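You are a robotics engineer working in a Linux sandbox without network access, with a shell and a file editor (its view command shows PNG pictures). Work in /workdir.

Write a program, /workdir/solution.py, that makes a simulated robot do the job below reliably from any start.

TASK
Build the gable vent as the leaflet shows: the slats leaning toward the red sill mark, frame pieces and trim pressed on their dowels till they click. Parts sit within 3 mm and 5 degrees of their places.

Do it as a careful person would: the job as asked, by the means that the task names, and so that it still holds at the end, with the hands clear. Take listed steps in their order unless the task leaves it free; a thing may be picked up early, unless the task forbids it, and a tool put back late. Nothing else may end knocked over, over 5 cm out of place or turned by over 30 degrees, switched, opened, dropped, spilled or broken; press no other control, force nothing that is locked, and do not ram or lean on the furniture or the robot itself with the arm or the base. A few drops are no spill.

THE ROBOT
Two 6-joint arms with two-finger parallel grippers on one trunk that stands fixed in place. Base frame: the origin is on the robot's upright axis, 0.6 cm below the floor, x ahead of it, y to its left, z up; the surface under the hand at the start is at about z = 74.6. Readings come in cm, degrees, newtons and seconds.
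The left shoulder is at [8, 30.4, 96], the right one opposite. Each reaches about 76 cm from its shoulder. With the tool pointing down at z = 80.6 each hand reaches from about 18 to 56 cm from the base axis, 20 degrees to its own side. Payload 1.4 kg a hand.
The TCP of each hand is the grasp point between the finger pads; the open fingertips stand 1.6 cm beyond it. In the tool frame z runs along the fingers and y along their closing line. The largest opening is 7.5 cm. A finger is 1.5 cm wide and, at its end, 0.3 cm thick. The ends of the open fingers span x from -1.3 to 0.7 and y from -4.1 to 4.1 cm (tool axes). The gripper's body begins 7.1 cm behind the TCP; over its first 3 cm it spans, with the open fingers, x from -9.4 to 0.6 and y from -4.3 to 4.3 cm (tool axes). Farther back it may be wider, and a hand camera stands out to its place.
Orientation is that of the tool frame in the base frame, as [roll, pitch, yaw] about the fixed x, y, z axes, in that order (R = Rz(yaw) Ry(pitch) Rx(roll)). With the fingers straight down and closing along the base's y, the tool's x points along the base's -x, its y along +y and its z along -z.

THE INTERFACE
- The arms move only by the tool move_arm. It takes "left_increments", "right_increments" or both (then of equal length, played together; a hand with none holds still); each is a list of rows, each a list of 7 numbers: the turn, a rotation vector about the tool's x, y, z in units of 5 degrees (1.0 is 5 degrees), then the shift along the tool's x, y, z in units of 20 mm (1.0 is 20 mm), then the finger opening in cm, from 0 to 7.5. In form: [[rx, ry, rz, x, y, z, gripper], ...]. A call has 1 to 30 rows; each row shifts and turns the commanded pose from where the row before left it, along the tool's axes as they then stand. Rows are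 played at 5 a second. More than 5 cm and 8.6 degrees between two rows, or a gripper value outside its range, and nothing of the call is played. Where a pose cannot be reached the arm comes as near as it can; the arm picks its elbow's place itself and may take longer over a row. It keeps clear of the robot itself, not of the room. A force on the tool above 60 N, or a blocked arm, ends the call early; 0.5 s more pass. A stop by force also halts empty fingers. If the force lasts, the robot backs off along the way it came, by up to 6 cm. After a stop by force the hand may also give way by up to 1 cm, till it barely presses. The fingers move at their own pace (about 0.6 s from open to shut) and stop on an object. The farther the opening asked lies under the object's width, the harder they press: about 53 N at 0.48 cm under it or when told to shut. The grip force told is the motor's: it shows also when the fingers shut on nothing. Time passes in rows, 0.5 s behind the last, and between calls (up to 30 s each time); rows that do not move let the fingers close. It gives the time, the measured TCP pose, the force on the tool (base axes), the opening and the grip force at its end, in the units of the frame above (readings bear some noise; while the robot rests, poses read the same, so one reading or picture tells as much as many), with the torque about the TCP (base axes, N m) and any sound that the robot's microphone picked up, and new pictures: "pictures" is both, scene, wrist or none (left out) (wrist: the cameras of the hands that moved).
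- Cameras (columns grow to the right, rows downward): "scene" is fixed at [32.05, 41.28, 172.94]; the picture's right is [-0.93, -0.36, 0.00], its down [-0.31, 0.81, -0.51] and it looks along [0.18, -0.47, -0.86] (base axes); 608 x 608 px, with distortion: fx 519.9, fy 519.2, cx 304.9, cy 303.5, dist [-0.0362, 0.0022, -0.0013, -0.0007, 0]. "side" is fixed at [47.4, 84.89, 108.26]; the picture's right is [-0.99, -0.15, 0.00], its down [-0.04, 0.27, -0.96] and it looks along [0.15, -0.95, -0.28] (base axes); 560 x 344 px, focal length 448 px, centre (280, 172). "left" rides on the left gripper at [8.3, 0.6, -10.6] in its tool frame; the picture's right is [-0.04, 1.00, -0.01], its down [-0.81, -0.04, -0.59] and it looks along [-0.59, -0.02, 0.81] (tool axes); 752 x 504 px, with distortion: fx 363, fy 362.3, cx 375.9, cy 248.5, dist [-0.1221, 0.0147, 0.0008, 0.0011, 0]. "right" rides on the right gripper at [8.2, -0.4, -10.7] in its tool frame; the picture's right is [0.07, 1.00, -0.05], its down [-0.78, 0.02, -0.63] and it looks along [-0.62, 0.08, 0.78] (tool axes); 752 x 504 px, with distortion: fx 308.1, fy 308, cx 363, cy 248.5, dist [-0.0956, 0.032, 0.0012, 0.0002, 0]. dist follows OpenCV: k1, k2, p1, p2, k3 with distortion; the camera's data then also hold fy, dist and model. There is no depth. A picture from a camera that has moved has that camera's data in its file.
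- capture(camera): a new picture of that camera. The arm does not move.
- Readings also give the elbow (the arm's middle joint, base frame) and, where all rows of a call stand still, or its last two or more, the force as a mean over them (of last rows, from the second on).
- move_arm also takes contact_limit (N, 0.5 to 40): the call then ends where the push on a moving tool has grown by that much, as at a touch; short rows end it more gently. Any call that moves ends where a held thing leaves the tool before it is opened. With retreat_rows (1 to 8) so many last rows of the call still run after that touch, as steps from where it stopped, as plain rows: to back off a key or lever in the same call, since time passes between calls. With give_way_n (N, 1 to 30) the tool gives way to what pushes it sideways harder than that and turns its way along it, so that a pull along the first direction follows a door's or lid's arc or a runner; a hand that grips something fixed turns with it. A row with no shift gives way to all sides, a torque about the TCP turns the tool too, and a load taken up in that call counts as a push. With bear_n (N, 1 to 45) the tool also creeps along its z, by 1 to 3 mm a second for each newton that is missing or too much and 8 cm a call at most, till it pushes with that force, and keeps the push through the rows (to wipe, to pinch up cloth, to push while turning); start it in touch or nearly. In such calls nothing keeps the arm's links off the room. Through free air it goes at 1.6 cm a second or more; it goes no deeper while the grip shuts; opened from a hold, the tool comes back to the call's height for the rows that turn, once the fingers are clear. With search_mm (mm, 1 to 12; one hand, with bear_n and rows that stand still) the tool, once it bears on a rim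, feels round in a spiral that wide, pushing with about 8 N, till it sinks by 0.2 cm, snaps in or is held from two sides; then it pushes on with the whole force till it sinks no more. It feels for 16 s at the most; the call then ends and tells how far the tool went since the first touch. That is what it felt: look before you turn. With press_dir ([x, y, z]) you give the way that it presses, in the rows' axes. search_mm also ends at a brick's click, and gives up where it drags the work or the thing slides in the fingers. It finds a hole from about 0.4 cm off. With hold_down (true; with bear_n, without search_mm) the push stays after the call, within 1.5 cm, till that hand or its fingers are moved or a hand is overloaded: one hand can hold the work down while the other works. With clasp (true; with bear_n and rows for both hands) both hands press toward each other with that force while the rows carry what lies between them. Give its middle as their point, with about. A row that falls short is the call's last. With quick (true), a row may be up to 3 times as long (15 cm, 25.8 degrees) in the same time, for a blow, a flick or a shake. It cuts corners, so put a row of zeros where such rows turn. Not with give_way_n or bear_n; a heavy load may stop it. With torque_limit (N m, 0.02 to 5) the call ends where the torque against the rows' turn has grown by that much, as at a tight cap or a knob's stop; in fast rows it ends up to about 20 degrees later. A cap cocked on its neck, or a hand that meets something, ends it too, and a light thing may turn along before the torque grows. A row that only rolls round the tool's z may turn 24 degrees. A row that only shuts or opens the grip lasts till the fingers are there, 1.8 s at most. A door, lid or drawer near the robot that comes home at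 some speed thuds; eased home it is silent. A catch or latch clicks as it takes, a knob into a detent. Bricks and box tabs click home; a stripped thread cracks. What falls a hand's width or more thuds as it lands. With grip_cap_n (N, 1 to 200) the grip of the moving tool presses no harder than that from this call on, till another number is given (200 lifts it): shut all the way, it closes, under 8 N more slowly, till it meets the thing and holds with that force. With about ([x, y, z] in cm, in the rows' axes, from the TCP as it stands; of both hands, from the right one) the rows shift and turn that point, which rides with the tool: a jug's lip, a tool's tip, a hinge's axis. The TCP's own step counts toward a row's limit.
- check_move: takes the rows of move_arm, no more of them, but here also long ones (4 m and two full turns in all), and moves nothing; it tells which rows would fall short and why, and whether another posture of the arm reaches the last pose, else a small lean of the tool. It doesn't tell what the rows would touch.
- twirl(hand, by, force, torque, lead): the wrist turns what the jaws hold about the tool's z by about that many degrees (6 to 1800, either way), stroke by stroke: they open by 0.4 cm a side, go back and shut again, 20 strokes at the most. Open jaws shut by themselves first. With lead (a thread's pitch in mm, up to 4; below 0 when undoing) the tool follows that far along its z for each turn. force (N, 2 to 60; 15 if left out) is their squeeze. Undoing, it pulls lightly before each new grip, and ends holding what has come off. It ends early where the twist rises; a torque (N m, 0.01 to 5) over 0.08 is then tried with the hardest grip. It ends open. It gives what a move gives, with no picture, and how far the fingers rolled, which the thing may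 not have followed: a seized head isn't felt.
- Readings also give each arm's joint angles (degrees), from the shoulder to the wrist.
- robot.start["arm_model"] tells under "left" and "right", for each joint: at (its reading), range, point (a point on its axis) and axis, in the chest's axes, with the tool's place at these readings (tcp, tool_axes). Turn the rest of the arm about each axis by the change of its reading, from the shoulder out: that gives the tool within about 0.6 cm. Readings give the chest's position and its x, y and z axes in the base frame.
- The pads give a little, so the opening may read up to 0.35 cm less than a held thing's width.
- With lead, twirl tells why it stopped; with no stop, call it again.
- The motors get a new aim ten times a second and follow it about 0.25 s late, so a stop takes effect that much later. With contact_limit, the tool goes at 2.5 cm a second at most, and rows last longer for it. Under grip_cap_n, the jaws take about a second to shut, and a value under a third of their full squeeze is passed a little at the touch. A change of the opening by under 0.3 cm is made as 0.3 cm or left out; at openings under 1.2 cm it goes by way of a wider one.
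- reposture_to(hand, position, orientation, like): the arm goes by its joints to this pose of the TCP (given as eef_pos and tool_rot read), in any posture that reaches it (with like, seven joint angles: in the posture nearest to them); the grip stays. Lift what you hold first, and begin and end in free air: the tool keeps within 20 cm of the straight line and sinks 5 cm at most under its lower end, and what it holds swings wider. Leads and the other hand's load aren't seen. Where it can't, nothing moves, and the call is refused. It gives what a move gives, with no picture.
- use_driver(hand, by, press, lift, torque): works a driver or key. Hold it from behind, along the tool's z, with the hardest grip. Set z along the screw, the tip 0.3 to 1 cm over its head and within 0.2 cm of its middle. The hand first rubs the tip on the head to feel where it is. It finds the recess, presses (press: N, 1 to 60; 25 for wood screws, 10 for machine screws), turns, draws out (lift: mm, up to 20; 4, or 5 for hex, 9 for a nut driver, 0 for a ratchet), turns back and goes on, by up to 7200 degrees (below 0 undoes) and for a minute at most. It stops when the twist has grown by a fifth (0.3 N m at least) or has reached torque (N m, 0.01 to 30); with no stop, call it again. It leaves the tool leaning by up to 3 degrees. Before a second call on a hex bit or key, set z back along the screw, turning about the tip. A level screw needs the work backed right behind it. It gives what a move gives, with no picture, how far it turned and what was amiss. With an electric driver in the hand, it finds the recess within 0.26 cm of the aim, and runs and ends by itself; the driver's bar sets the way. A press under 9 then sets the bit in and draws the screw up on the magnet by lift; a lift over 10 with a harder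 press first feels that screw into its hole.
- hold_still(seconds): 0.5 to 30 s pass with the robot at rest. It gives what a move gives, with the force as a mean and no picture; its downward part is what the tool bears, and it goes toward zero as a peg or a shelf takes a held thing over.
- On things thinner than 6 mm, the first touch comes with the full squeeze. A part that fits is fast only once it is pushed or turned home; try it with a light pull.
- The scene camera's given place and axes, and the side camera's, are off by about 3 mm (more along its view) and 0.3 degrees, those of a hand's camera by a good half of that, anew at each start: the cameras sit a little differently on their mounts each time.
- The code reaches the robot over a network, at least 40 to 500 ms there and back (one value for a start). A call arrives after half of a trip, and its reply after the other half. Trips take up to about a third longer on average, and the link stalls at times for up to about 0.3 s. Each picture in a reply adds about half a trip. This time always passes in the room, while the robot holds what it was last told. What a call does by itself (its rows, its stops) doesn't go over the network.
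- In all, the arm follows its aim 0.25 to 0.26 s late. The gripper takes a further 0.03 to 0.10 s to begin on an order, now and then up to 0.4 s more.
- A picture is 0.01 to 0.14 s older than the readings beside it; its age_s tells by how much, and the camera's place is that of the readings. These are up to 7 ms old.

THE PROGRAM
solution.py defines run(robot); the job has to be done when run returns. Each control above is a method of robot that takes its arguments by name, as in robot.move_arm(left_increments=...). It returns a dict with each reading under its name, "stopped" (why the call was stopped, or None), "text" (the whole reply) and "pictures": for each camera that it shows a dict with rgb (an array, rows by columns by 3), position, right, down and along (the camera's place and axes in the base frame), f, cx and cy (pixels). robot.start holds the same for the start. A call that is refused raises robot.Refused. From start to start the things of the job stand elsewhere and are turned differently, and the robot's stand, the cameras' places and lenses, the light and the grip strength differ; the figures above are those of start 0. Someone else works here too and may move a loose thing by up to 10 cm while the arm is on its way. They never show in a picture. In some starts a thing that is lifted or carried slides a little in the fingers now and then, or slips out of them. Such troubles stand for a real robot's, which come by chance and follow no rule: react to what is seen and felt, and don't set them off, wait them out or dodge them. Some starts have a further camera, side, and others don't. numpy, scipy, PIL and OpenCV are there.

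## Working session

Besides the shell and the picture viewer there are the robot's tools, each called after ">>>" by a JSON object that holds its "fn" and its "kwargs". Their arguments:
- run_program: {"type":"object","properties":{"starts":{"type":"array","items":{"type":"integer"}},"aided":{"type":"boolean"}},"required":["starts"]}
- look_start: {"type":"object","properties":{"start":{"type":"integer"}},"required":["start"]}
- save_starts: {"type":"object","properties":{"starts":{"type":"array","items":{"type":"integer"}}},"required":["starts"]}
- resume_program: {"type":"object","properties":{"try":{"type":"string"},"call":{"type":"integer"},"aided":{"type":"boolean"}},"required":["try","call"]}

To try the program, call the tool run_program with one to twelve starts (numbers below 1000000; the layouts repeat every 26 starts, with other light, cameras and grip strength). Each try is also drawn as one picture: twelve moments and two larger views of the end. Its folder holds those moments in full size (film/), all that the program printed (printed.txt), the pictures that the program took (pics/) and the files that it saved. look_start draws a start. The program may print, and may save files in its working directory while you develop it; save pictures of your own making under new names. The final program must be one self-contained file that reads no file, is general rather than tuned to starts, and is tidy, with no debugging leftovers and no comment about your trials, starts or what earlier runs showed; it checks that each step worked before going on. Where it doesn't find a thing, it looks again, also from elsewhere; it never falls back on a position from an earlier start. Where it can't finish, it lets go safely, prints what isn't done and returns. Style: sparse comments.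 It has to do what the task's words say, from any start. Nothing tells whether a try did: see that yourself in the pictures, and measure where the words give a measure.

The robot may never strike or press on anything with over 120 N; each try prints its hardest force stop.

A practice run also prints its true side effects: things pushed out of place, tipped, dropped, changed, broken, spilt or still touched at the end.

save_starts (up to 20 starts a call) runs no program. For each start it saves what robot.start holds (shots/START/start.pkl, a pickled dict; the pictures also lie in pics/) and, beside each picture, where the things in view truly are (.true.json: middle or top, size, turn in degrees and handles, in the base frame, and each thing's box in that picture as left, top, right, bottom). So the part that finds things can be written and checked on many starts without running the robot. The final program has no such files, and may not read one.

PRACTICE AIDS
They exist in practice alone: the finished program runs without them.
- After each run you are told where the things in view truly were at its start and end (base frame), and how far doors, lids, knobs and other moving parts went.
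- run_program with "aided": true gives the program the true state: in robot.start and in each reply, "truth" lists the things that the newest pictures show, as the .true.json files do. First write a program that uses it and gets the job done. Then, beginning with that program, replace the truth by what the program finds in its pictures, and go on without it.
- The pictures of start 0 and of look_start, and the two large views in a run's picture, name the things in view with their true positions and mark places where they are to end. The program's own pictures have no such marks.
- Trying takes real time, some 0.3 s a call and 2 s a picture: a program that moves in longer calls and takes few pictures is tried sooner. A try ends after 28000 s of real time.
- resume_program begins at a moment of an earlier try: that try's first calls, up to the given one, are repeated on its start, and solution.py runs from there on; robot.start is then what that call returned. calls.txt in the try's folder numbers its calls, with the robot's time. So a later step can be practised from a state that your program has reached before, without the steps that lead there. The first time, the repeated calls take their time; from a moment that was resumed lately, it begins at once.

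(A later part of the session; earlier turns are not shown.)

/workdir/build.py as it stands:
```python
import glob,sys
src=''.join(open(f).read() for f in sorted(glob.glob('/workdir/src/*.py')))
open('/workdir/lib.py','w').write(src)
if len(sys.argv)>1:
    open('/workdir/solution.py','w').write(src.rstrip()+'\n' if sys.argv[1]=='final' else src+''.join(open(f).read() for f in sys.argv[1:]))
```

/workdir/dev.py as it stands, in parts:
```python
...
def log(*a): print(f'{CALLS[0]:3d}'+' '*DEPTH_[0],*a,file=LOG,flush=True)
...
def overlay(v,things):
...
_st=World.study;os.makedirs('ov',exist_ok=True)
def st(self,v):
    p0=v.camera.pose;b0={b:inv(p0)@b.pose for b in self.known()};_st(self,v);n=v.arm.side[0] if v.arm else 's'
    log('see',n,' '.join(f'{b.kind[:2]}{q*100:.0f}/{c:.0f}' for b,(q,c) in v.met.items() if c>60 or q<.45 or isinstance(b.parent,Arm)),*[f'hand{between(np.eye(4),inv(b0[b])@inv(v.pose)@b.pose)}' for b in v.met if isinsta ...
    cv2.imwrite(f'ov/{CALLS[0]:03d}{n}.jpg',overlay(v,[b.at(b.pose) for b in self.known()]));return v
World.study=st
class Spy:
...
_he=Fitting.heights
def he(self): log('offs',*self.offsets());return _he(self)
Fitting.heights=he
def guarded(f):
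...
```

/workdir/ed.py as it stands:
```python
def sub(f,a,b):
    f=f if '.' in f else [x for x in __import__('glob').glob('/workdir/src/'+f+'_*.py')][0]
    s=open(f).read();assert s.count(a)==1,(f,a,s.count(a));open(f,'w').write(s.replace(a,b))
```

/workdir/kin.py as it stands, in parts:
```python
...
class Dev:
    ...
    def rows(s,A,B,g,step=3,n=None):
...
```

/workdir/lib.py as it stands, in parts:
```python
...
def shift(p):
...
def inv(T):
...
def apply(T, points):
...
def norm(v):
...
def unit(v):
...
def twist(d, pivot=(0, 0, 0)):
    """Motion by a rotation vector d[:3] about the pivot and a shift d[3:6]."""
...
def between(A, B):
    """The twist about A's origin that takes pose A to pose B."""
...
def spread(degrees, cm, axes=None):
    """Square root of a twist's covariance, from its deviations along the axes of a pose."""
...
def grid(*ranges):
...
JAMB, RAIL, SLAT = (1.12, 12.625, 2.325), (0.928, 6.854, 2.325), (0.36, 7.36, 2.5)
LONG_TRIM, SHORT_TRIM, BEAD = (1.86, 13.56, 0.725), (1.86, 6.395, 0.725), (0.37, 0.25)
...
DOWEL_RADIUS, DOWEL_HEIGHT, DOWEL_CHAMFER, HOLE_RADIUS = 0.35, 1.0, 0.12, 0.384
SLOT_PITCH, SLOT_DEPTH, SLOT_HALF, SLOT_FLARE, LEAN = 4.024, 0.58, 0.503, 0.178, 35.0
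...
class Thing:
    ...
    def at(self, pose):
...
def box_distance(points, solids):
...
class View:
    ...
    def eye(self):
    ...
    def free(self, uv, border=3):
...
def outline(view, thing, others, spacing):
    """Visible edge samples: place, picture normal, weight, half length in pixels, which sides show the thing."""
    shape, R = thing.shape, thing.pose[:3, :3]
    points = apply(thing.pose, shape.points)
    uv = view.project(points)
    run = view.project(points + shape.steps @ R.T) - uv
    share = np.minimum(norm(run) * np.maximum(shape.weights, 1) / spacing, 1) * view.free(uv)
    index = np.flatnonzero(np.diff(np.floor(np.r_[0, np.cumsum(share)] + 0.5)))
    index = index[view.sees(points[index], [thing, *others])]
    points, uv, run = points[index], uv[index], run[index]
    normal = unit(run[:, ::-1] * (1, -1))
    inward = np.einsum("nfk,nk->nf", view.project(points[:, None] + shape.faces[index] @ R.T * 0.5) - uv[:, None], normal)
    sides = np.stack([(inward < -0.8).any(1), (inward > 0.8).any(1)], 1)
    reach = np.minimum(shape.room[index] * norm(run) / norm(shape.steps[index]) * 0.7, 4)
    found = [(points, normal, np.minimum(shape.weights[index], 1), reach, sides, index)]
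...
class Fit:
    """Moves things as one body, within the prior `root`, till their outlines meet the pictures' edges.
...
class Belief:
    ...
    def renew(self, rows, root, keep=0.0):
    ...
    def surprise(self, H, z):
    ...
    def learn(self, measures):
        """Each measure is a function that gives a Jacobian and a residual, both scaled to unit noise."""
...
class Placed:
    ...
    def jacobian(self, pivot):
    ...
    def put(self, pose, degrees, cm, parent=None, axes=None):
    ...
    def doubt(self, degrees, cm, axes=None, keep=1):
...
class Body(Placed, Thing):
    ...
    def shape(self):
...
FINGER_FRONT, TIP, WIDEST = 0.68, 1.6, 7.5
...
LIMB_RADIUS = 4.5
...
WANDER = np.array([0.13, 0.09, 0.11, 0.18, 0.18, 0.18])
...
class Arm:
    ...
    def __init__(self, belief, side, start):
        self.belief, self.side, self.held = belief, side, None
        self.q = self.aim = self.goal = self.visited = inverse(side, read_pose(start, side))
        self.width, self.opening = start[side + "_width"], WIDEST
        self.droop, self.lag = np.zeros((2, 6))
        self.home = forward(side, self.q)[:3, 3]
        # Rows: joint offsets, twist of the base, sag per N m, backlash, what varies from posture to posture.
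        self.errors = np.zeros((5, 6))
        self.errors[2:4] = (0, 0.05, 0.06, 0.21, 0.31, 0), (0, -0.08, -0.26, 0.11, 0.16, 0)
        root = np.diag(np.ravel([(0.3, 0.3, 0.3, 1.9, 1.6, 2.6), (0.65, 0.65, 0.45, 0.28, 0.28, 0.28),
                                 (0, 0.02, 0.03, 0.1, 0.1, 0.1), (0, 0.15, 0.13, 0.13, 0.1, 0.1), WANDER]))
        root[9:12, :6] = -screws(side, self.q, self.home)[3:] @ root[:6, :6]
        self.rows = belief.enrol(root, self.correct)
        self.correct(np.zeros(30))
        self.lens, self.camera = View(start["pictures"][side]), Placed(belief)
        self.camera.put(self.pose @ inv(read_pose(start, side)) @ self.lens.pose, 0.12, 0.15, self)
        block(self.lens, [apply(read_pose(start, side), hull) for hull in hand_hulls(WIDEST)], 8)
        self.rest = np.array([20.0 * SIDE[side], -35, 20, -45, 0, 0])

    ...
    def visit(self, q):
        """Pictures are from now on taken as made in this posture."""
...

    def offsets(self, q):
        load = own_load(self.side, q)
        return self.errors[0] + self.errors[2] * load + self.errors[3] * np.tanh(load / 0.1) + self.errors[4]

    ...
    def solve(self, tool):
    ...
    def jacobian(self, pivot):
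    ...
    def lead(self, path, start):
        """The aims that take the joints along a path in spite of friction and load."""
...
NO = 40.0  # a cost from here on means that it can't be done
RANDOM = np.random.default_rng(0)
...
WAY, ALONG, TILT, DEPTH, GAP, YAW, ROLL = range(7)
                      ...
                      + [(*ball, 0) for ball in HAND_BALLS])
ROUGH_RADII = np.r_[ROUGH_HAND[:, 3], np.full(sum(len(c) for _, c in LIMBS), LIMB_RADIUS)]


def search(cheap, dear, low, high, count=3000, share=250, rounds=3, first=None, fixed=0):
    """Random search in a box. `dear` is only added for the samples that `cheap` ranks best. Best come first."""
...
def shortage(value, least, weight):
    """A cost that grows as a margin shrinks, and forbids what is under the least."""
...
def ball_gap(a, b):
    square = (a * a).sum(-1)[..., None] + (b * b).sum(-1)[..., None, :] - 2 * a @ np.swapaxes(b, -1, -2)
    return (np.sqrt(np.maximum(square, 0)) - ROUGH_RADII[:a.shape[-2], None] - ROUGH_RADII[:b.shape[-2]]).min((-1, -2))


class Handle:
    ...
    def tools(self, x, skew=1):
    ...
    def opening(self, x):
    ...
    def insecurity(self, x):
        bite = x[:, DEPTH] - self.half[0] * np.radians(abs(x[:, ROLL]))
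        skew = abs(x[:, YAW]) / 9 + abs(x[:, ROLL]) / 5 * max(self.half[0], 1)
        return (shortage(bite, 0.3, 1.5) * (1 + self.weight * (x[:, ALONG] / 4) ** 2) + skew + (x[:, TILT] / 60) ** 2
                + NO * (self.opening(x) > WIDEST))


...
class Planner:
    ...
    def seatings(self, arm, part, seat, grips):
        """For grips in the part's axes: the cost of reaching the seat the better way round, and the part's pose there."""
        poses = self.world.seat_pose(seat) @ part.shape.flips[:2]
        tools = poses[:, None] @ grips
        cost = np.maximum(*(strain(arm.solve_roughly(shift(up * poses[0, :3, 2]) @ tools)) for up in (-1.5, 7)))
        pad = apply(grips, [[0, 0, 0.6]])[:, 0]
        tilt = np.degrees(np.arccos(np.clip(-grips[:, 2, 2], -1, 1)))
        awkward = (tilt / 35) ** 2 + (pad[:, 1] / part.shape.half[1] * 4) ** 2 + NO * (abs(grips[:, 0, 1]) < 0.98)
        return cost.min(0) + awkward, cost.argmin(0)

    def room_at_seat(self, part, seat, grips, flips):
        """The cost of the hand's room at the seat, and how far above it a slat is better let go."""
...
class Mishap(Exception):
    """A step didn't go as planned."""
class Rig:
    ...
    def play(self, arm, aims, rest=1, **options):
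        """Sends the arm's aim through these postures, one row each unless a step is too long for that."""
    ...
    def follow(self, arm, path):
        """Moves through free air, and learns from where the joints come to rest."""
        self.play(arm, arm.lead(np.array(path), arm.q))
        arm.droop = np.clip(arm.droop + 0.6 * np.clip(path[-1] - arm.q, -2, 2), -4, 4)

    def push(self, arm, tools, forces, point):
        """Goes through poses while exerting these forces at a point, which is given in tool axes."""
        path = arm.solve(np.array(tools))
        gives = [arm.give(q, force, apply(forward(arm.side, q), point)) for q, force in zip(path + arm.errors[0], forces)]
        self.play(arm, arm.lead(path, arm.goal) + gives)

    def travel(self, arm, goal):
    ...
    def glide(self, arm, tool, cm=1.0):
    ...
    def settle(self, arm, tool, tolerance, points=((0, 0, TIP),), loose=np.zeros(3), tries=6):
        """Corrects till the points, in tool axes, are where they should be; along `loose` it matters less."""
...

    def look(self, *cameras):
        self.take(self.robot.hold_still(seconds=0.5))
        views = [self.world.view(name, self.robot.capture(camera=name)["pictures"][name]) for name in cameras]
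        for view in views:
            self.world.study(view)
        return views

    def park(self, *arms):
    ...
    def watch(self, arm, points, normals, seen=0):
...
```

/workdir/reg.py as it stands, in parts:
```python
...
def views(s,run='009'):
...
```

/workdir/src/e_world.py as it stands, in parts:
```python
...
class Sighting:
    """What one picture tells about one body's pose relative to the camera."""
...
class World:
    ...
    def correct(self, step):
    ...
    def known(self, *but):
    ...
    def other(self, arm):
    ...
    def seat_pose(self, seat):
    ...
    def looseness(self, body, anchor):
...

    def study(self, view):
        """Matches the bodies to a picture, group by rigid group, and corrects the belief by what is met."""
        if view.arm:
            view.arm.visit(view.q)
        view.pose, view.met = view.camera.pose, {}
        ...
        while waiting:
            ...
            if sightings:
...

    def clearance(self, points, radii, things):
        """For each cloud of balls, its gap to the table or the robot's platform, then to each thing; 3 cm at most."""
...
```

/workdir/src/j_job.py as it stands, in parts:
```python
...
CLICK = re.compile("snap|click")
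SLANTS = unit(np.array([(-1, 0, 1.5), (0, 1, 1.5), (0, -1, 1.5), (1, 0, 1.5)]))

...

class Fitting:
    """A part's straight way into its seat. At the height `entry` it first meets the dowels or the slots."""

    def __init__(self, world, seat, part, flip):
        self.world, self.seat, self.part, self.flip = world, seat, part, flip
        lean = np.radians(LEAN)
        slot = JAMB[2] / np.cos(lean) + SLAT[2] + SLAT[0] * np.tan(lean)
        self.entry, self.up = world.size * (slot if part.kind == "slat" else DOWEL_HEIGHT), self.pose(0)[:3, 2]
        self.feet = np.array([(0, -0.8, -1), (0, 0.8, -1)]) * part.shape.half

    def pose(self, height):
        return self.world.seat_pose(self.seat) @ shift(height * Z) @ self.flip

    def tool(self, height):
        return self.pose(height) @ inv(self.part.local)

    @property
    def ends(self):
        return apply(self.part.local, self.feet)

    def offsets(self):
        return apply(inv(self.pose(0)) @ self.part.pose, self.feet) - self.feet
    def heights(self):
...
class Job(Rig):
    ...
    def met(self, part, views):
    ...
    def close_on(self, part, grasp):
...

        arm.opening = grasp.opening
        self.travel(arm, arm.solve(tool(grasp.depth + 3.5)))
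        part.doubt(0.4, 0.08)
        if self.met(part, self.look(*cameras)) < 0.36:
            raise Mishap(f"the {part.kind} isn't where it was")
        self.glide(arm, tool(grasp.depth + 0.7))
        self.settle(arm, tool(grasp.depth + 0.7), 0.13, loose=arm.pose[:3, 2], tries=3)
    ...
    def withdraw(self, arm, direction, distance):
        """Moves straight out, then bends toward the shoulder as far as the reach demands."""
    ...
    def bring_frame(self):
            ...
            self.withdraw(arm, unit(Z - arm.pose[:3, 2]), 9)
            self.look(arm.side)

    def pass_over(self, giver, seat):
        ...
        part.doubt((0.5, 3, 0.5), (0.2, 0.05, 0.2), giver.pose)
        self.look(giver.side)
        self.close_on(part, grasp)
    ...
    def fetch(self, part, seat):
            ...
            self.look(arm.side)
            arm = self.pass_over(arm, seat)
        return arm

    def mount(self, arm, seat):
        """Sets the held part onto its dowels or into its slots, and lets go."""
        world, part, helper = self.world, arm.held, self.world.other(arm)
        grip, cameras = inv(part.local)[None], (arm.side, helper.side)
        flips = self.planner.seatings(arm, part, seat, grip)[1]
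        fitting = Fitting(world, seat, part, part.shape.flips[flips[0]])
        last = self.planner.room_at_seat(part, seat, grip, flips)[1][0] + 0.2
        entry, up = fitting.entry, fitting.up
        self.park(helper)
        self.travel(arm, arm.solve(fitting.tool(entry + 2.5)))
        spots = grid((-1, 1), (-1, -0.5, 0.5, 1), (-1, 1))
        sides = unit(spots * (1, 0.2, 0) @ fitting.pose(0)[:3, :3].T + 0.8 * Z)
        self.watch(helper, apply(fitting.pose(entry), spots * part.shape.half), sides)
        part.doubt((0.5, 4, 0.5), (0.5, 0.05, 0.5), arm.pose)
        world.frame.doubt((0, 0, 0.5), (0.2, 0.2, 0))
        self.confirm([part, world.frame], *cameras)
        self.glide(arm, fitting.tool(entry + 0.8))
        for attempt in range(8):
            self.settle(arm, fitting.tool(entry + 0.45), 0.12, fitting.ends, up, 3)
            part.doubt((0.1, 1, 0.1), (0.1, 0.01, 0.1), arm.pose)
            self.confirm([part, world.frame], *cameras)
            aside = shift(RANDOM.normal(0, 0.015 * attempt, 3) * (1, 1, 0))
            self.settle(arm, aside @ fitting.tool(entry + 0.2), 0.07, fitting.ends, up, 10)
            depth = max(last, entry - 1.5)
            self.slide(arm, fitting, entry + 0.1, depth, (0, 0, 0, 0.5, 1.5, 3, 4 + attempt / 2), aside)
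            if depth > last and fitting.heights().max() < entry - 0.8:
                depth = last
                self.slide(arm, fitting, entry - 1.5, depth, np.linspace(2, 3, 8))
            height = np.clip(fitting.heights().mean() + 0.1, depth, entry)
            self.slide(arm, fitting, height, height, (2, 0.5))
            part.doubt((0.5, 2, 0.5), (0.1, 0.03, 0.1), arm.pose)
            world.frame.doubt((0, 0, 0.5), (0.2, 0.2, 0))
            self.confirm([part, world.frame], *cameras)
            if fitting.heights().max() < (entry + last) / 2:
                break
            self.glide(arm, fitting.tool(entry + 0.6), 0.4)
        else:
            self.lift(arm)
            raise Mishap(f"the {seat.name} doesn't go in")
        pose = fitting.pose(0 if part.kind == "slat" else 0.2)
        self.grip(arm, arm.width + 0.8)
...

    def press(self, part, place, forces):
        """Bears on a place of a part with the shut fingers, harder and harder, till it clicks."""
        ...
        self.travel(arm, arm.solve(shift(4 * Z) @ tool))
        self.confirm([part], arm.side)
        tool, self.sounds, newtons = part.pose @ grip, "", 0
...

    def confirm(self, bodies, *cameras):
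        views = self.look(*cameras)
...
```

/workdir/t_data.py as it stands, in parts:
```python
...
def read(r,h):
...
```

```bash
cd /workdir && python3 - <<'EOF'
from ed import sub
s=open('src/e_world.py').read()
a,b=s.index("    def study(self"),s.index("    def clearance(self")
s=s[:a]+'''    def study(self, views, focus=None):
        """Matches the bodies to each picture, group by rigid group, then the one in focus to all pictures at once."""
        for view in views:
            if view.arm:
                view.arm.visit(view.q)
            view.pose, view.met = view.camera.pose, {}
            still = {body: body.at(body.pose) for body in self.known()}
            shown = {body: outline(view, thing, [t for t in still.values() if t is not thing], 7)[2].sum()
                     for body, thing in still.items() if body is not focus}
            waiting = sorted((body for body in shown if shown[body] >= 12), key=shown.get, reverse=True)
            while waiting:
                groups = [[b for b in waiting if self.looseness(b, anchor) < 0.3] for anchor in waiting[:4]]
                group = max(groups, key=lambda bodies: sum(map(shown.get, bodies)))
                waiting = [body for body in waiting if body not in group]
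                self.sight([view], group)
        if focus:
            self.sight(views, [focus], True)

    def sight(self, views, group, restless=False):
        pivot = np.mean([body.middle for body in group], 0)
        roots = [self.belief.root(group[0].jacobian(pivot) - view.camera.jacobian(pivot)) for view in views]
        root = np.hstack([max(roots, key=np.linalg.norm), spread(0.1, 0.04)])
        things, others = [b.at(b.pose) for b in group], [b.at(b.pose) for b in self.known(*group)]
        whole, sightings = None, []
        for widen in (1.3, 4):
            if whole is None or whole.quality < (0.65 if restless else 0.45):
                draws = int(np.clip(1500 * np.linalg.norm(root[:3]) * widen, 300, 9000))
                fit = Fit(views, things, others, root * widen, pivot, draws=draws)
                whole = fit if whole is None or fit.quality > whole.quality + 0.08 else whole
        things = [t.at(whole.motion @ t.pose) for t in things]
        for view, (body, thing) in itertools.product(views, zip(group, things)):
            fit = Fit([view], [thing], things + others, spread(0.4, 0.08), draws=0, rounds=1, fine=True)
            view.met[body] = fit.quality, fit.count
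            if min(whole.quality, fit.quality) > 0.36 and fit.count >= 12:
                sightings.append(Sighting(self, view, body, fit))
        if restless and whole.quality > 0.5 and any(self.belief.surprise(*sighting()) > 6 for sighting in sightings):
            group[0].doubt(3, 0.5)
        sightings = [sighting for sighting in sightings if self.belief.surprise(*sighting()) < 9]
        if sightings:
            self.belief.learn(sightings)
        for view in views:
            view.pose = view.camera.pose

'''+s[b:]
open('src/e_world.py','w').write(s)
sub('c',"/ spacing, 1) * view.free(uv)","/ spacing, 1) * view.free(uv) * (norm(points - view.eye) > 5)")
sub('h','''    def look(self, *cameras):''','''    def look(self, *cameras, focus=None):''')
sub('h','''        for view in views:
            self.world.study(view)
''','''        self.world.study(views, focus)
''')
sub('h','''        self.play(arm, arm.lead(path, arm.goal) + gives)
''','''        arm.unsettle(True)
        self.play(arm, arm.lead(path, arm.goal) + gives)
''')
sub('h','''        self.play(arm, arm.lead(np.array(path), arm.q))
''','''        arm.unsettle(False)
        self.play(arm, arm.lead(np.array(path), arm.q))
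''')
sub('d','''    def offsets(self, q):''','''    def unsettle(self, touching):
        """A touch, and the end of one, bends the links a little."""
        if touching or self.touching:
            self.belief.renew(self.rows[24:], np.diag(WANDER) * (1 + touching), 0.3)
            self.correct(np.r_[np.zeros(24), -0.7 * self.errors[4]])
        self.touching = touching

    def offsets(self, q):''')
sub('d',"self.belief, self.side, self.held = belief, side, None","self.belief, self.side, self.held, self.touching = belief, side, None, False")
sub('g','''ROUGH_RADII[:a.shape[-2], None] - ROUGH_RADII[:b.shape[-2]]).min((-1, -2))''','''SHY_RADII[:a.shape[-2], None] - SHY_RADII[:b.shape[-2]]).min((-1, -2))''')
sub('g','''LIMB_RADIUS)]
''','''LIMB_RADIUS)]
SHY_RADII = ROUGH_RADII + 1.3 * (ROUGH_RADII == LIMB_RADIUS)  # the robot keeps its arms farther apart than they are thick
LENS, GAZE = np.array([8.3, 0, -10.6]), np.array([-0.6, 0, 0.8])
''')
sub('g','''        return (shortage(bite, 0.3, 1.5) * (1 + self.weight * (x[:, ALONG] / 4) ** 2) + skew + (x[:, TILT] / 60) ** 2
                + NO * (self.opening(x) > WIDEST))''','''        from_lens = box_distance(apply(inv(self.pose) @ self.tools(x), LENS[None])[:, 0], np.array([[0 * Z, self.half]]))
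        return (shortage(bite, 0.3, 1.5) * (1 + self.weight * (x[:, ALONG] / 4) ** 2) + skew + (x[:, TILT] / 60) ** 2
                + (5 / np.maximum(from_lens - 1.5, 0.5)) ** 2 + NO * (self.opening(x) > WIDEST))''')
sub('g','''        return cost.min(0) + awkward, cost.argmin(0)''','''        return cost.min(0) + awkward + 2 * (1 + grips[:, 2, :3] @ GAZE), cost.argmin(0)''')
s=open('src/j_job.py').read()
a,b=s.index("class Fitting"),s.index("    @property\n    def ends")
s=s[:a]+'''class Fitting:
    """A part's way into its seat: at the height `walls` it gets between its neighbours, at `pins` onto its dowels."""

    def __init__(self, world, seat, part, flip):
        self.world, self.seat, self.part, self.flip = world, seat, part, flip
        lean = np.radians(LEAN)
        walls = {"slat": JAMB[2] / np.cos(lean) + SLAT[2] + SLAT[0] * np.tan(lean), "rail": 2 * JAMB[2],
                 "short trim": 2 * LONG_TRIM[2]}
        self.walls, self.pins = world.size * walls.get(part.kind, 0), world.size * DOWEL_HEIGHT * (part.kind != "slat")
        self.top, self.feet = max(self.walls, self.pins), np.array([(0, -0.8, -1), (0, 0.8, -1)]) * part.shape.half
        self.up = self.pose(0)[:3, 2]

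    def pose(self, height, tilt=0.0, along=0.0):
        """A tilt raises the end at -y if it is positive, the other one if not."""
        corner = np.array([0, np.sign(tilt), -1]) * self.part.shape.half
        return self.world.seat_pose(self.seat) @ twist(np.array([-tilt, 0, 0, 0, along, height]), corner) @ self.flip

    def tool(self, *place):
        return self.pose(*place) @ inv(self.part.local)

'''+s[b:]
a,b=s.index("    def mount(self"),s.index("    def press(self")
s=s[:a]+'''    def mount(self, arm, seat):
        """Sets the held part onto its dowels or into its slots, and lets go."""
        world, part, helper = self.world, arm.held, self.world.other(arm)
        grip = inv(part.local)[None]
        flips = self.planner.seatings(arm, part, seat, grip)[1]
        fitting = Fitting(world, seat, part, part.shape.flips[flips[0]])
        last = self.planner.room_at_seat(part, seat, grip, flips)[1][0] + 0.2

        def check(doubt):
            part.doubt(doubt * np.array((0.5, 4, 0.5)), doubt * np.array((0.35, 0.04, 0.35)), arm.pose)
            world.frame.doubt((0, 0, 0.5 * doubt), (0.2 * doubt, 0.2 * doubt, 0))
            self.confirm(part, arm.side, helper.side)

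        self.park(helper)
        self.travel(arm, arm.solve(fitting.tool(fitting.top + 2.5)))
        spots = grid((-1, 1), (-1, -0.5, 0.5, 1), (-1, 1))
        sides = unit(spots * (1, 0.2, 0) @ fitting.pose(0)[:3, :3].T + 0.8 * Z)
        self.watch(helper, apply(fitting.pose(fitting.top), spots * part.shape.half), sides)
        check(1.3)
        for attempt in range(12):
            height = fitting.heights().max()
            if height < last + (0.4 if fitting.pins else 0.9):
                break
            outside, end = 0 < fitting.walls < height + 0.25, (-1) ** attempt
            if outside or fitting.pins:
                height, lean = (fitting.walls, (4 * end, -0.25 * end)) if outside else (fitting.pins, ())
                if attempt == 0 or outside:
                    self.glide(arm, fitting.tool(height + 0.8, *lean), 0.6)
                    self.settle(arm, fitting.tool(height + 0.45, *lean), 0.12, fitting.ends, fitting.up, 3)
                    check(0.25)
                stray = shift(RANDOM.normal(0, 0.012 * attempt, 3) * (1, 1, 0))
                self.settle(arm, stray @ fitting.tool(height + 0.2, *lean), 0.07 + 0.03 * outside, fitting.ends, fitting.up, 10)
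            if outside:
                self.push(arm, [fitting.tool(height - depth, tilt * end, along * end) for depth, tilt, along in THREADING],
                          np.zeros((len(THREADING), 3)), Z)
                height -= THREADING[-1][0]
            goal = fitting.pins + 0.6 if 0 < fitting.pins < height - 1 else last
            self.slide(arm, fitting, height, goal, (3.5 if goal == last and fitting.pins else 1.5) + attempt / 2)
            check(1)
        else:
            self.withdraw(arm, fitting.up, fitting.top + 3)
            raise Mishap(f"the {seat.name} doesn't go in")
        pose = fitting.pose(0.2 if fitting.pins else 0)
        self.grip(arm, arm.width + 0.8)
        arm.held, seat.part = None, part
        part.put(pose, (1, 0.3, 0.1), (0.03, 0.05, 0.1 + last), world.frame)
        world.frame.doubt((0, 0, 0.5), (0.2, 0.2, 0))
        self.withdraw(arm, fitting.up, 7)

    def slide(self, arm, fitting, start, end, newtons):
        """Pushes a part in along its way, and eases off where it has got to."""
        share = np.linspace(0, 1, 7 + int(start - end))[1:]
        self.push(arm, [fitting.tool(start + (end - start) * s ** 1.3) for s in share],
                  -np.outer(newtons * share ** 2.5, fitting.up), fitting.ends.mean(0))
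        height = np.clip(fitting.heights().mean() + 0.1, end, fitting.top)
        self.push(arm, [fitting.tool(height)] * 2, -np.outer((newtons / 2, 0.3), fitting.up), fitting.ends.mean(0))

'''+s[b:]
s=s[:s.index("    def confirm(self")]+'''    def confirm(self, part, *cameras):
        if self.met(part, self.look(*cameras, focus=part)) < 0.4:
            raise Mishap(f"the {part.kind} isn't where it should be")


'''
s=s.replace("self.confirm([part], arm.side)","self.confirm(part, arm.side)")
s=s.replace('''        if self.met(part, self.look(*cameras)) < 0.36:
            raise Mishap(f"the {part.kind} isn't where it was")
''','''        self.confirm(part, *cameras)
''').replace('''        arm.opening = grasp.opening
        self.travel''','''        if not giver:
            self.park(self.world.other(arm))
        arm.opening = grasp.opening
        self.travel''').replace("self.look(giver.side)","self.look(giver.side, focus=part)").replace('''            self.look(arm.side)
            arm = self.pass''','''            arm = self.pass''')
s=s.replace('SLANTS = ','''# One corner goes in first and is laid against its wall, then the other end comes down: depth, tilt, shift along the part.
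THREADING = [(0.1, 4, -0.25), (0.4, 4, -0.25), (0.4, 4, 0), (0.4, 4, 0.2), (0.4, 3, 0.22), (0.45, 2, 0.22), (0.5, 1, 0.22),
             (0.55, 0, 0.18)]
SLANTS = ''')
open('src/j_job.py','w').write(s)
s=open('dev.py').read()
a,b=s.index("def st(self,v)"),s.index("World.study=st")
s=s[:a]+'''def st(self,views,focus=None):
    l0=focus and focus.local;_st(self,views,focus)
    for v in views:
        n=v.arm.side[0] if v.arm else 's'
        log('see',n,' '.join(f'{b.kind[:2].upper() if b is focus else b.kind[:2]}{q*100:.0f}/{c:.0f}' for b,(q,c) in v.met.items() if c>100 or q<.45 and c>30 or b is focus or b.kind=='frame'),between(np.eye(4),inv(l0)@focus.local) if focus and v is views[-1] else '')
        cv2.imwrite(f'ov/{CALLS[0]:03d}{n}.jpg',overlay(v,[b.at(b.pose) for b in self.known()]))
'''+s[b:]
s=s.replace("def he(self): log('offs',*self.offsets());return _he(self)","def he(self):\n    import sys;log('offs' if sys._getframe(1).f_code.co_name=='mount' else 'felt',*self.offsets());return _he(self)")
open('dev.py','w').write(s)
EOF
python3 build.py dev.py t_a.py
```

```text
(no output)
```

>>> {"fn": "run_program", "kwargs": {"starts": [18,13,0], "aided": true}}

```text
start 18: the program ran to its end; ended at 305 s after 169 calls; force stops 0; side effects: gv rail0 is still touched; picture: runs/021_start18/film.png
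truly, at the start (base frame, cm): screened back frame middle [53.1, 2.8, 75.6], turned -98.0 degrees; cedar slat middle [34.5, -24.4, 78.0], turned 94.0 degrees; cedar slat middle [38.2, -24.2, 78.0], turned 94.0 degrees; cedar slat middle [42.0, -23.9, 78.0], turned 94.0 degrees; cedar slat middle [45.8, -23.7, 78.0], turned 94.0 degrees; cedar slat middle [49.6, -23.4, 78.0], turned 94.0 degrees; left jamb middle [43.6, 24.8, 78.4], turned 90.0 degrees; right jamb middle [44.4, 29.1, 78.4], turned 87.0 degrees; frame rail middle [54.5, -25.1, 78.4], turned 83.0 degrees; frame rail middle [61.0, -23.1, 78.4], turned 92.0 degrees; long trim middle [46.1, 44.6, 76.1], turned 83.0 degrees; long trim middle [44.7, 36.6, 76.1], turned 85.0 degrees; short trim middle [47.7, -40.0, 76.1], turned -2.0 degrees; short trim middle [60.3, -39.0, 76.1], turned 78.0 degrees; jamb board middle [45.4, 33.9, 76.9], turned -97.0 degrees; slat board middle [48.5, -28.3, 76.9], turned -86.0 degrees
truly, at the end (base frame, cm): screened back frame middle [44.6, 3.6, 75.6], turned -99.0 degrees; cedar slat middle [34.5, -24.4, 78.0], turned 94.0 degrees; cedar slat middle [38.2, -24.2, 78.0], turned 94.0 degrees; cedar slat middle [42.0, -23.9, 78.0], turned 94.0 degrees; cedar slat middle [45.8, -23.7, 78.0], turned 94.0 degrees; cedar slat middle [49.6, -23.4, 78.0], turned 94.0 degrees; left jamb middle [45.9, 12.0, 78.7], turned -99.0 degrees; right jamb middle [43.2, -4.9, 78.7], turned -99.0 degrees; frame rail middle [56.9, 1.4, 86.5], turned 81.0 degrees; frame rail middle [61.0, -23.1, 78.4], turned 92.0 degrees; long trim middle [46.1, 44.6, 76.1], turned 83.0 degrees; long trim middle [44.7, 36.6, 76.1], turned 85.0 degrees; short trim middle [47.7, -40.0, 76.1], turned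 -2.0 degrees; short trim middle [60.3, -39.0, 76.1], turned 78.0 degrees; jamb board middle [45.4, 33.9, 76.9], turned -97.0 degrees; slat board middle [48.5, -28.3, 76.9], turned -86.0 degrees

start 13: the program ran to its end; ended at 581 s after 372 calls; force stops 0; side effects: gv slat4 is still touched; picture: runs/021_start13/film.png
truly, at the start (base frame, cm): screened back frame middle [56.6, -13.7, 74.9], turned -96.0 degrees; cedar slat middle [28.1, -32.2, 77.3], turned 83.0 degrees; cedar slat middle [31.7, -32.6, 77.3], turned 83.0 degrees; cedar slat middle [35.3, -33.1, 77.3], turned 82.0 degrees; cedar slat middle [38.9, -33.5, 77.3], turned 83.0 degrees; cedar slat middle [42.5, -34.0, 77.3], turned 83.0 degrees; left jamb middle [41.9, 8.6, 77.6], turned -119.0 degrees; right jamb middle [47.4, 15.4, 77.6], turned 79.0 degrees; frame rail middle [48.6, -34.2, 77.6], turned 85.0 degrees; frame rail middle [52.7, -36.7, 77.6], turned 78.0 degrees; long trim middle [55.0, 32.8, 75.5], turned 86.0 degrees; long trim middle [46.6, 23.2, 75.5], turned -114.0 degrees; short trim middle [30.8, -49.7, 75.5], turned -88.0 degrees; short trim middle [48.1, -51.2, 75.5], turned 81.0 degrees; slat board middle [40.6, -38.4, 76.2], turned -97.0 degrees; jamb board middle [48.0, 20.6, 76.2], turned -95.0 degrees
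truly, at the end (base frame, cm): screened back frame middle [41.0, -8.5, 74.9], turned -110.0 degrees; cedar slat middle [48.7, -11.2, 77.3], turned 70.0 degrees; cedar slat middle [44.8, -9.9, 77.3], turned -110.0 degrees; cedar slat middle [40.9, -8.5, 77.3], turned -110.0 degrees; cedar slat middle [37.1, -7.1, 77.3], turned 70.0 degrees; cedar slat middle [32.3, -5.3, 78.7], turned -110.0 degrees; left jamb middle [43.8, -0.8, 77.9], turned -110.0 degrees; right jamb middle [38.2, -16.2, 77.9], turned -110.0 degrees; frame rail middle [52.2, -12.6, 77.9], turned 70.0 degrees; frame rail middle [29.8, -4.3, 77.9], turned -110.0 degrees; long trim middle [55.0, 32.8, 75.5], turned 86.0 degrees; long trim middle [46.6, 23.2, 75.5], turned -114.0 degrees; short trim middle [30.8, -49.7, 75.5], turned -88.0 degrees; short trim middle [48.0, -51.2, 75.5], turned 81.0 degrees; jamb board middle [48.0, 20.6, 76.2], turned -95.0 degrees; slat board middle [40.6, -38.4, 76.2], turned -97.0 degrees

start 0: the program ran to its end; ended at 253 s after 142 calls; force stops 0; side effects: gv rail0 is still touched; picture: runs/021_start0/film.png
truly, at the start (base frame, cm): screened back frame middle [58.8, -15.2, 75.6], turned -94.0 degrees; cedar slat middle [32.6, -37.8, 77.9], turned 98.0 degrees; cedar slat middle [36.8, -36.8, 77.9], turned 90.0 degrees; cedar slat middle [40.3, -36.8, 77.9], turned 90.0 degrees; cedar slat middle [43.9, -36.8, 77.9], turned 90.0 degrees; cedar slat middle [47.4, -36.8, 77.9], turned 90.0 degrees; left jamb middle [47.8, 17.9, 78.2], turned 84.0 degrees; right jamb middle [51.5, 8.0, 78.2], turned -102.0 degrees; frame rail middle [51.9, -36.8, 78.2], turned -99.0 degrees; frame rail middle [58.8, -35.8, 78.2], turned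 82.0 degrees; long trim middle [55.6, 30.6, 76.1], turned -91.0 degrees; long trim middle [49.3, 24.3, 76.1], turned 82.0 degrees; short trim middle [34.7, -50.7, 76.1], turned 12.0 degrees; short trim middle [61.3, -52.7, 76.1], turned 104.0 degrees; slat board middle [46.1, -41.3, 76.9], turned -90.0 degrees; jamb board middle [48.6, 20.4, 76.9], turned -97.0 degrees
truly, at the end (base frame, cm): screened back frame middle [45.4, -8.0, 75.6], turned -102.0 degrees; cedar slat middle [32.6, -37.8, 77.9], turned 98.0 degrees; cedar slat middle [36.8, -36.8, 77.9], turned 90.0 degrees; cedar slat middle [40.3, -36.8, 77.9], turned 90.0 degrees; cedar slat middle [43.9, -36.8, 77.9], turned 90.0 degrees; cedar slat middle [47.4, -36.8, 77.9], turned 90.0 degrees; left jamb middle [47.1, -0.2, 78.5], turned -102.0 degrees; right jamb middle [43.8, -15.8, 78.5], turned -102.0 degrees; frame rail middle [56.8, -10.5, 85.5], turned 78.0 degrees; frame rail middle [58.8, -35.8, 78.2], turned 82.0 degrees; long trim middle [56.6, 33.6, 75.9], turned -111.0 degrees; long trim middle [49.8, 25.7, 76.1], turned 72.0 degrees; short trim middle [34.7, -50.7, 76.1], turned 12.0 degrees; short trim middle [61.3, -52.7, 76.1], turned 104.0 degrees; slat board middle [46.1, -41.3, 76.9], turned -90.0 degrees; jamb board middle [48.6, 19.9, 76.9], turned -97.0 degrees
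```

```bash
cd /workdir && for s in 18 13 0; do ./lg $s | grep -E 'runs|mount|MISHAP|clicked|Error|stopped :|offs' | head -70; done
```

```text
/workdir/runs/021_start18
 52 mount R >left jamb
 58  offs [0.09 0.3  3.6 ] [0.05 0.3  3.47]
 78  offs [-0.07 -0.04  0.17] [-0.04 -0.04  0.16]
 92 clicked True
117 mount R >right jamb
122  offs [-0.02  0.1   3.96] [-0.05  0.1   3.86]
142  offs [-0.02  0.03  0.13] [-0.04  0.03  0.25]
154 clicked True
164 mount R >head rail
169  offs [-0.1   0.1   7.82] [-0.09  0.1   7.82]
169  MISHAP out of the right arm's reach
    job.mount(again(job,lambda:job.fetch(part,seat)),seat)
  File "solution.py", line 1637, in mount
/workdir/runs/021_start13
 40 mount L >left jamb
 45  offs [-0.13 -0.01  3.54] [-0.2  -0.01  3.67]
 58  offs [ 0.01 -0.08  0.18] [ 0.04 -0.08  0.15]
 69 clicked True
 80 mount R >right jamb
 86  offs [-0.55  0.02  3.37] [-0.66  0.01  3.88]
 99  offs [-0.09 -0.04  0.12] [-0.08 -0.04  0.08]
115 clicked False
125 mount R >head rail
130  offs [-0.07 -0.19  7.26] [-0.07 -0.19  7.02]
147  offs [ 0.38 -0.02  1.19] [ 0.35 -0.02  1.17]
155  offs [0.02 0.   0.19] [-0.    0.    0.23]
167 clicked True
178 mount R >sill rail
183  offs [0.25 0.27 6.92] [0.31 0.23 7.85]
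197  offs [ 0.11 -0.05  2.04] [-0.   -0.05  1.74]
207  offs [-0.03 -0.    0.26] [-0.03 -0.    0.2 ]
218 clicked True
229 mount R >slat 5
233  offs [0.04 0.22 7.88] [0.02 0.22 7.86]
247  offs [-0.08 -0.27  0.47] [-0.08 -0.28  0.01]
259 mount R >slat 4
264  offs [-0.06 -0.04  7.76] [-0.06 -0.04  7.77]
277  offs [0.05 0.03 0.28] [0.02 0.03 0.27]
291 mount R >slat 3
296  offs [ 0.1  -0.04  7.72] [ 0.02 -0.04  7.74]
309  offs [-0.03  0.01  0.28] [-0.03  0.01  0.45]
323 mount R >slat 2
327  offs [-0.15 -0.    5.68] [-0.16 -0.    5.78]
340  offs [0.18 0.06 1.29] [-0.03 -0.04  2.82]
345  offs [0.31 0.05 0.1 ] [0.23 0.04 0.74]
357 mount R >slat 1
363  offs [-0.06 -0.08  8.18] [-0.12 -0.08  8.17]
372  MISHAP the right arm was stopped: row 9 (row 9: the arm would meet the other arm; short by 0.4 cm and 0.0 degrees)
/workdir/runs/021_start0
 36 mount R >left jamb
 42  offs [0.22 0.5  3.06] [0.04 0.47 4.18]
 59  offs [-0.1  -0.02  1.22] [ 0.   -0.02  1.09]
 73  offs [-0.03  0.    0.21] [-0.03  0.    0.15]
 87 clicked True
 97 mount R >right jamb
102  offs [-0.26  0.09  4.02] [-0.4   0.09  3.87]
113  offs [0.01 0.02 0.14] [-0.03  0.02  0.18]
126 clicked True
136 mount R >head rail
142  offs [0.03 0.03 7.11] [0.02 0.03 6.98]
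142  MISHAP out of the right arm's reach
    job.mount(again(job,lambda:job.fetch(part,seat)),seat)
  File "solution.py", line 1637, in mount
```

```bash
cd /workdir && grep -E 'heard' runs/021_start13/log.txt | tr '\n' ';'; awk '$1>=312 && $1<=346' runs/021_start13/log.txt | cut -c1-170; awk '$1>=28 && $1<=45 || $1>=87&&$1<=102' runs/021_start0/log.txt | cut -c1-170
```

```text
 67  !! heard : snap; 95  !! heard : snap;165  !! heard : snap;216  !! heard : snap;314 see s fr39/102 
314 truth ([40.9, -8.5, 77.3], -110.0, 35) ([41.0, -8.5, 74.9], -110.0, 0)
314 CHECKPOINT slat 2
314 fetch slat@[ 39 -34  77] >slat 2
314  first_grasp slat@[ 39 -34  77] >slat 2 -> G(r c2.8 [-0.1  0.   1.3  1.7  1.2  0.  -0. ]) 0.8s
314  close_on slat@[ 39 -34  77] G(r c2.8 [-0.1  0.   1.3  1.7  1.2  0.  -0. ])
317   see r bo69/163 sl78/104 fr63/41 SL73/133 [-0.01 -0.36  0.11  0.02  0.03  0.01]
320   settle 0.13/0.13 in 2
321   settle 0.13/0.15 in 0
323 mount R >slat 2
327  see r fr64/155 ra80/141 SL82/88 
327  see l SL0/0 [ 0.36  2.54 -0.08  0.23  0.04 -2.49]
327  offs [-0.15 -0.    5.68] [-0.16 -0.    5.78]
329  settle 0.11/0.12 in 1
332  see r ri80/145 fr64/147 ra81/139 SL80/88 
332  see l SL0/0 [ 0.2   0.05  0.07  0.01 -0.   -0.08]
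334  settle 0.07/0.1 in 2
336  felt [ 0.1  -0.61  1.41] [-0.02 -0.62  1.21]
340  see r fr57/104 sl91/105 SL80/84 
340  see l SL0/0 [ 8.38  0.01  0.42 -0.03  0.31  0.58]
340  offs [0.18 0.06 1.29] [-0.03 -0.04  2.82]
341  felt [ 0.18 -0.33  0.24] [ 0.21 -0.33  0.11]
345  see r ra78/118 fr45/114 sl87/101 SL79/77 
345  see l SL0/0 [ 3.7  -0.31  0.46 -0.02  0.27  0.21]
345  offs [0.31 0.05 0.1 ] [0.23 0.04 0.74]
 29  see r fr79/272 
 29  frame_move  ->   0.8s
 29 frame [45.49 -7.75 75.1 ] ([45.5, -7.7, 75.6], -102.0, 0)
 29 CHECKPOINT left jamb
 29 fetch left jamb@[48 18 78] >left jamb
 29  first_grasp left jamb@[48 18 78] >left jamb -> G(r c13.3 [  0.6  -0.2  11.7   1.5   0.4 -20.8 -28.3]) 0.8s
 29  close_on left jamb@[48 18 78] G(r c13.3 [  0.6  -0.2  11.7   1.5   0.4 -20.8 -28.3])
 32   see r fr63/172 lo87/114 LE86/148 [ 0.18  0.02 -0.05  0.02 -0.01  0.01]
 33   settle 0.11/0.13 in 0
 34   settle 0.07/0.15 in 0
 36 mount R >left jamb
 42  see r ri84/151 lo28/111 lo24/75 fr74/165 LE80/97 
 42  see l ri77/197 fr58/126 lo1/60 LE76/119 [ 3.1   0.36  0.88 -0.    0.31 -0.29]
 42  offs [0.22 0.5  3.06] [0.04 0.47 4.18]
 44  settle 0.08/0.12 in 1
 87 clicked True
 90 see s fr69/139 bo79/108 lo9/80 lo15/79 
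 90 truth ([47.2, -0.1, 78.5], -102.0, 0) ([45.5, -7.9, 75.6], -102.0, 0)
 90 CHECKPOINT right jamb
 90 fetch right jamb@[52  8 78] >right jamb
 90  first_grasp right jamb@[52  8 78] >right jamb -> G(r c6.8 [ 1.  -2.  23.3  2.   0.9  0.   5.9]) 0.3s
 90  close_on right jamb@[52  8 78] G(r c6.8 [ 1.  -2.  23.3  2.   0.9  0.   5.9])
 93   see r fr64/146 le81/143 lo19/127 lo19/133 RI81/154 [ 0.03  0.03 -0.03  0.    0.02 -0.  ]
 94   settle 0.10/0.13 in 0
 95   settle 0.08/0.15 in 0
 97 mount R >right jamb
102  see r bo47/103 le84/224 fr79/82 RI73/84 
102  see l fr71/167 RI73/212 [-0.3  -0.18  0.18  0.01  0.19  0.13]
102  offs [-0.26  0.09  4.02] [-0.4   0.09  3.87]
```

```bash
cd /workdir/runs/021_start13/ov && python3 ../../../mont.py 3 .66 327r.jpg 327l.jpg 340r.jpg 340l.jpg 277r.jpg 277l.jpg
```

```text
(no output)
```

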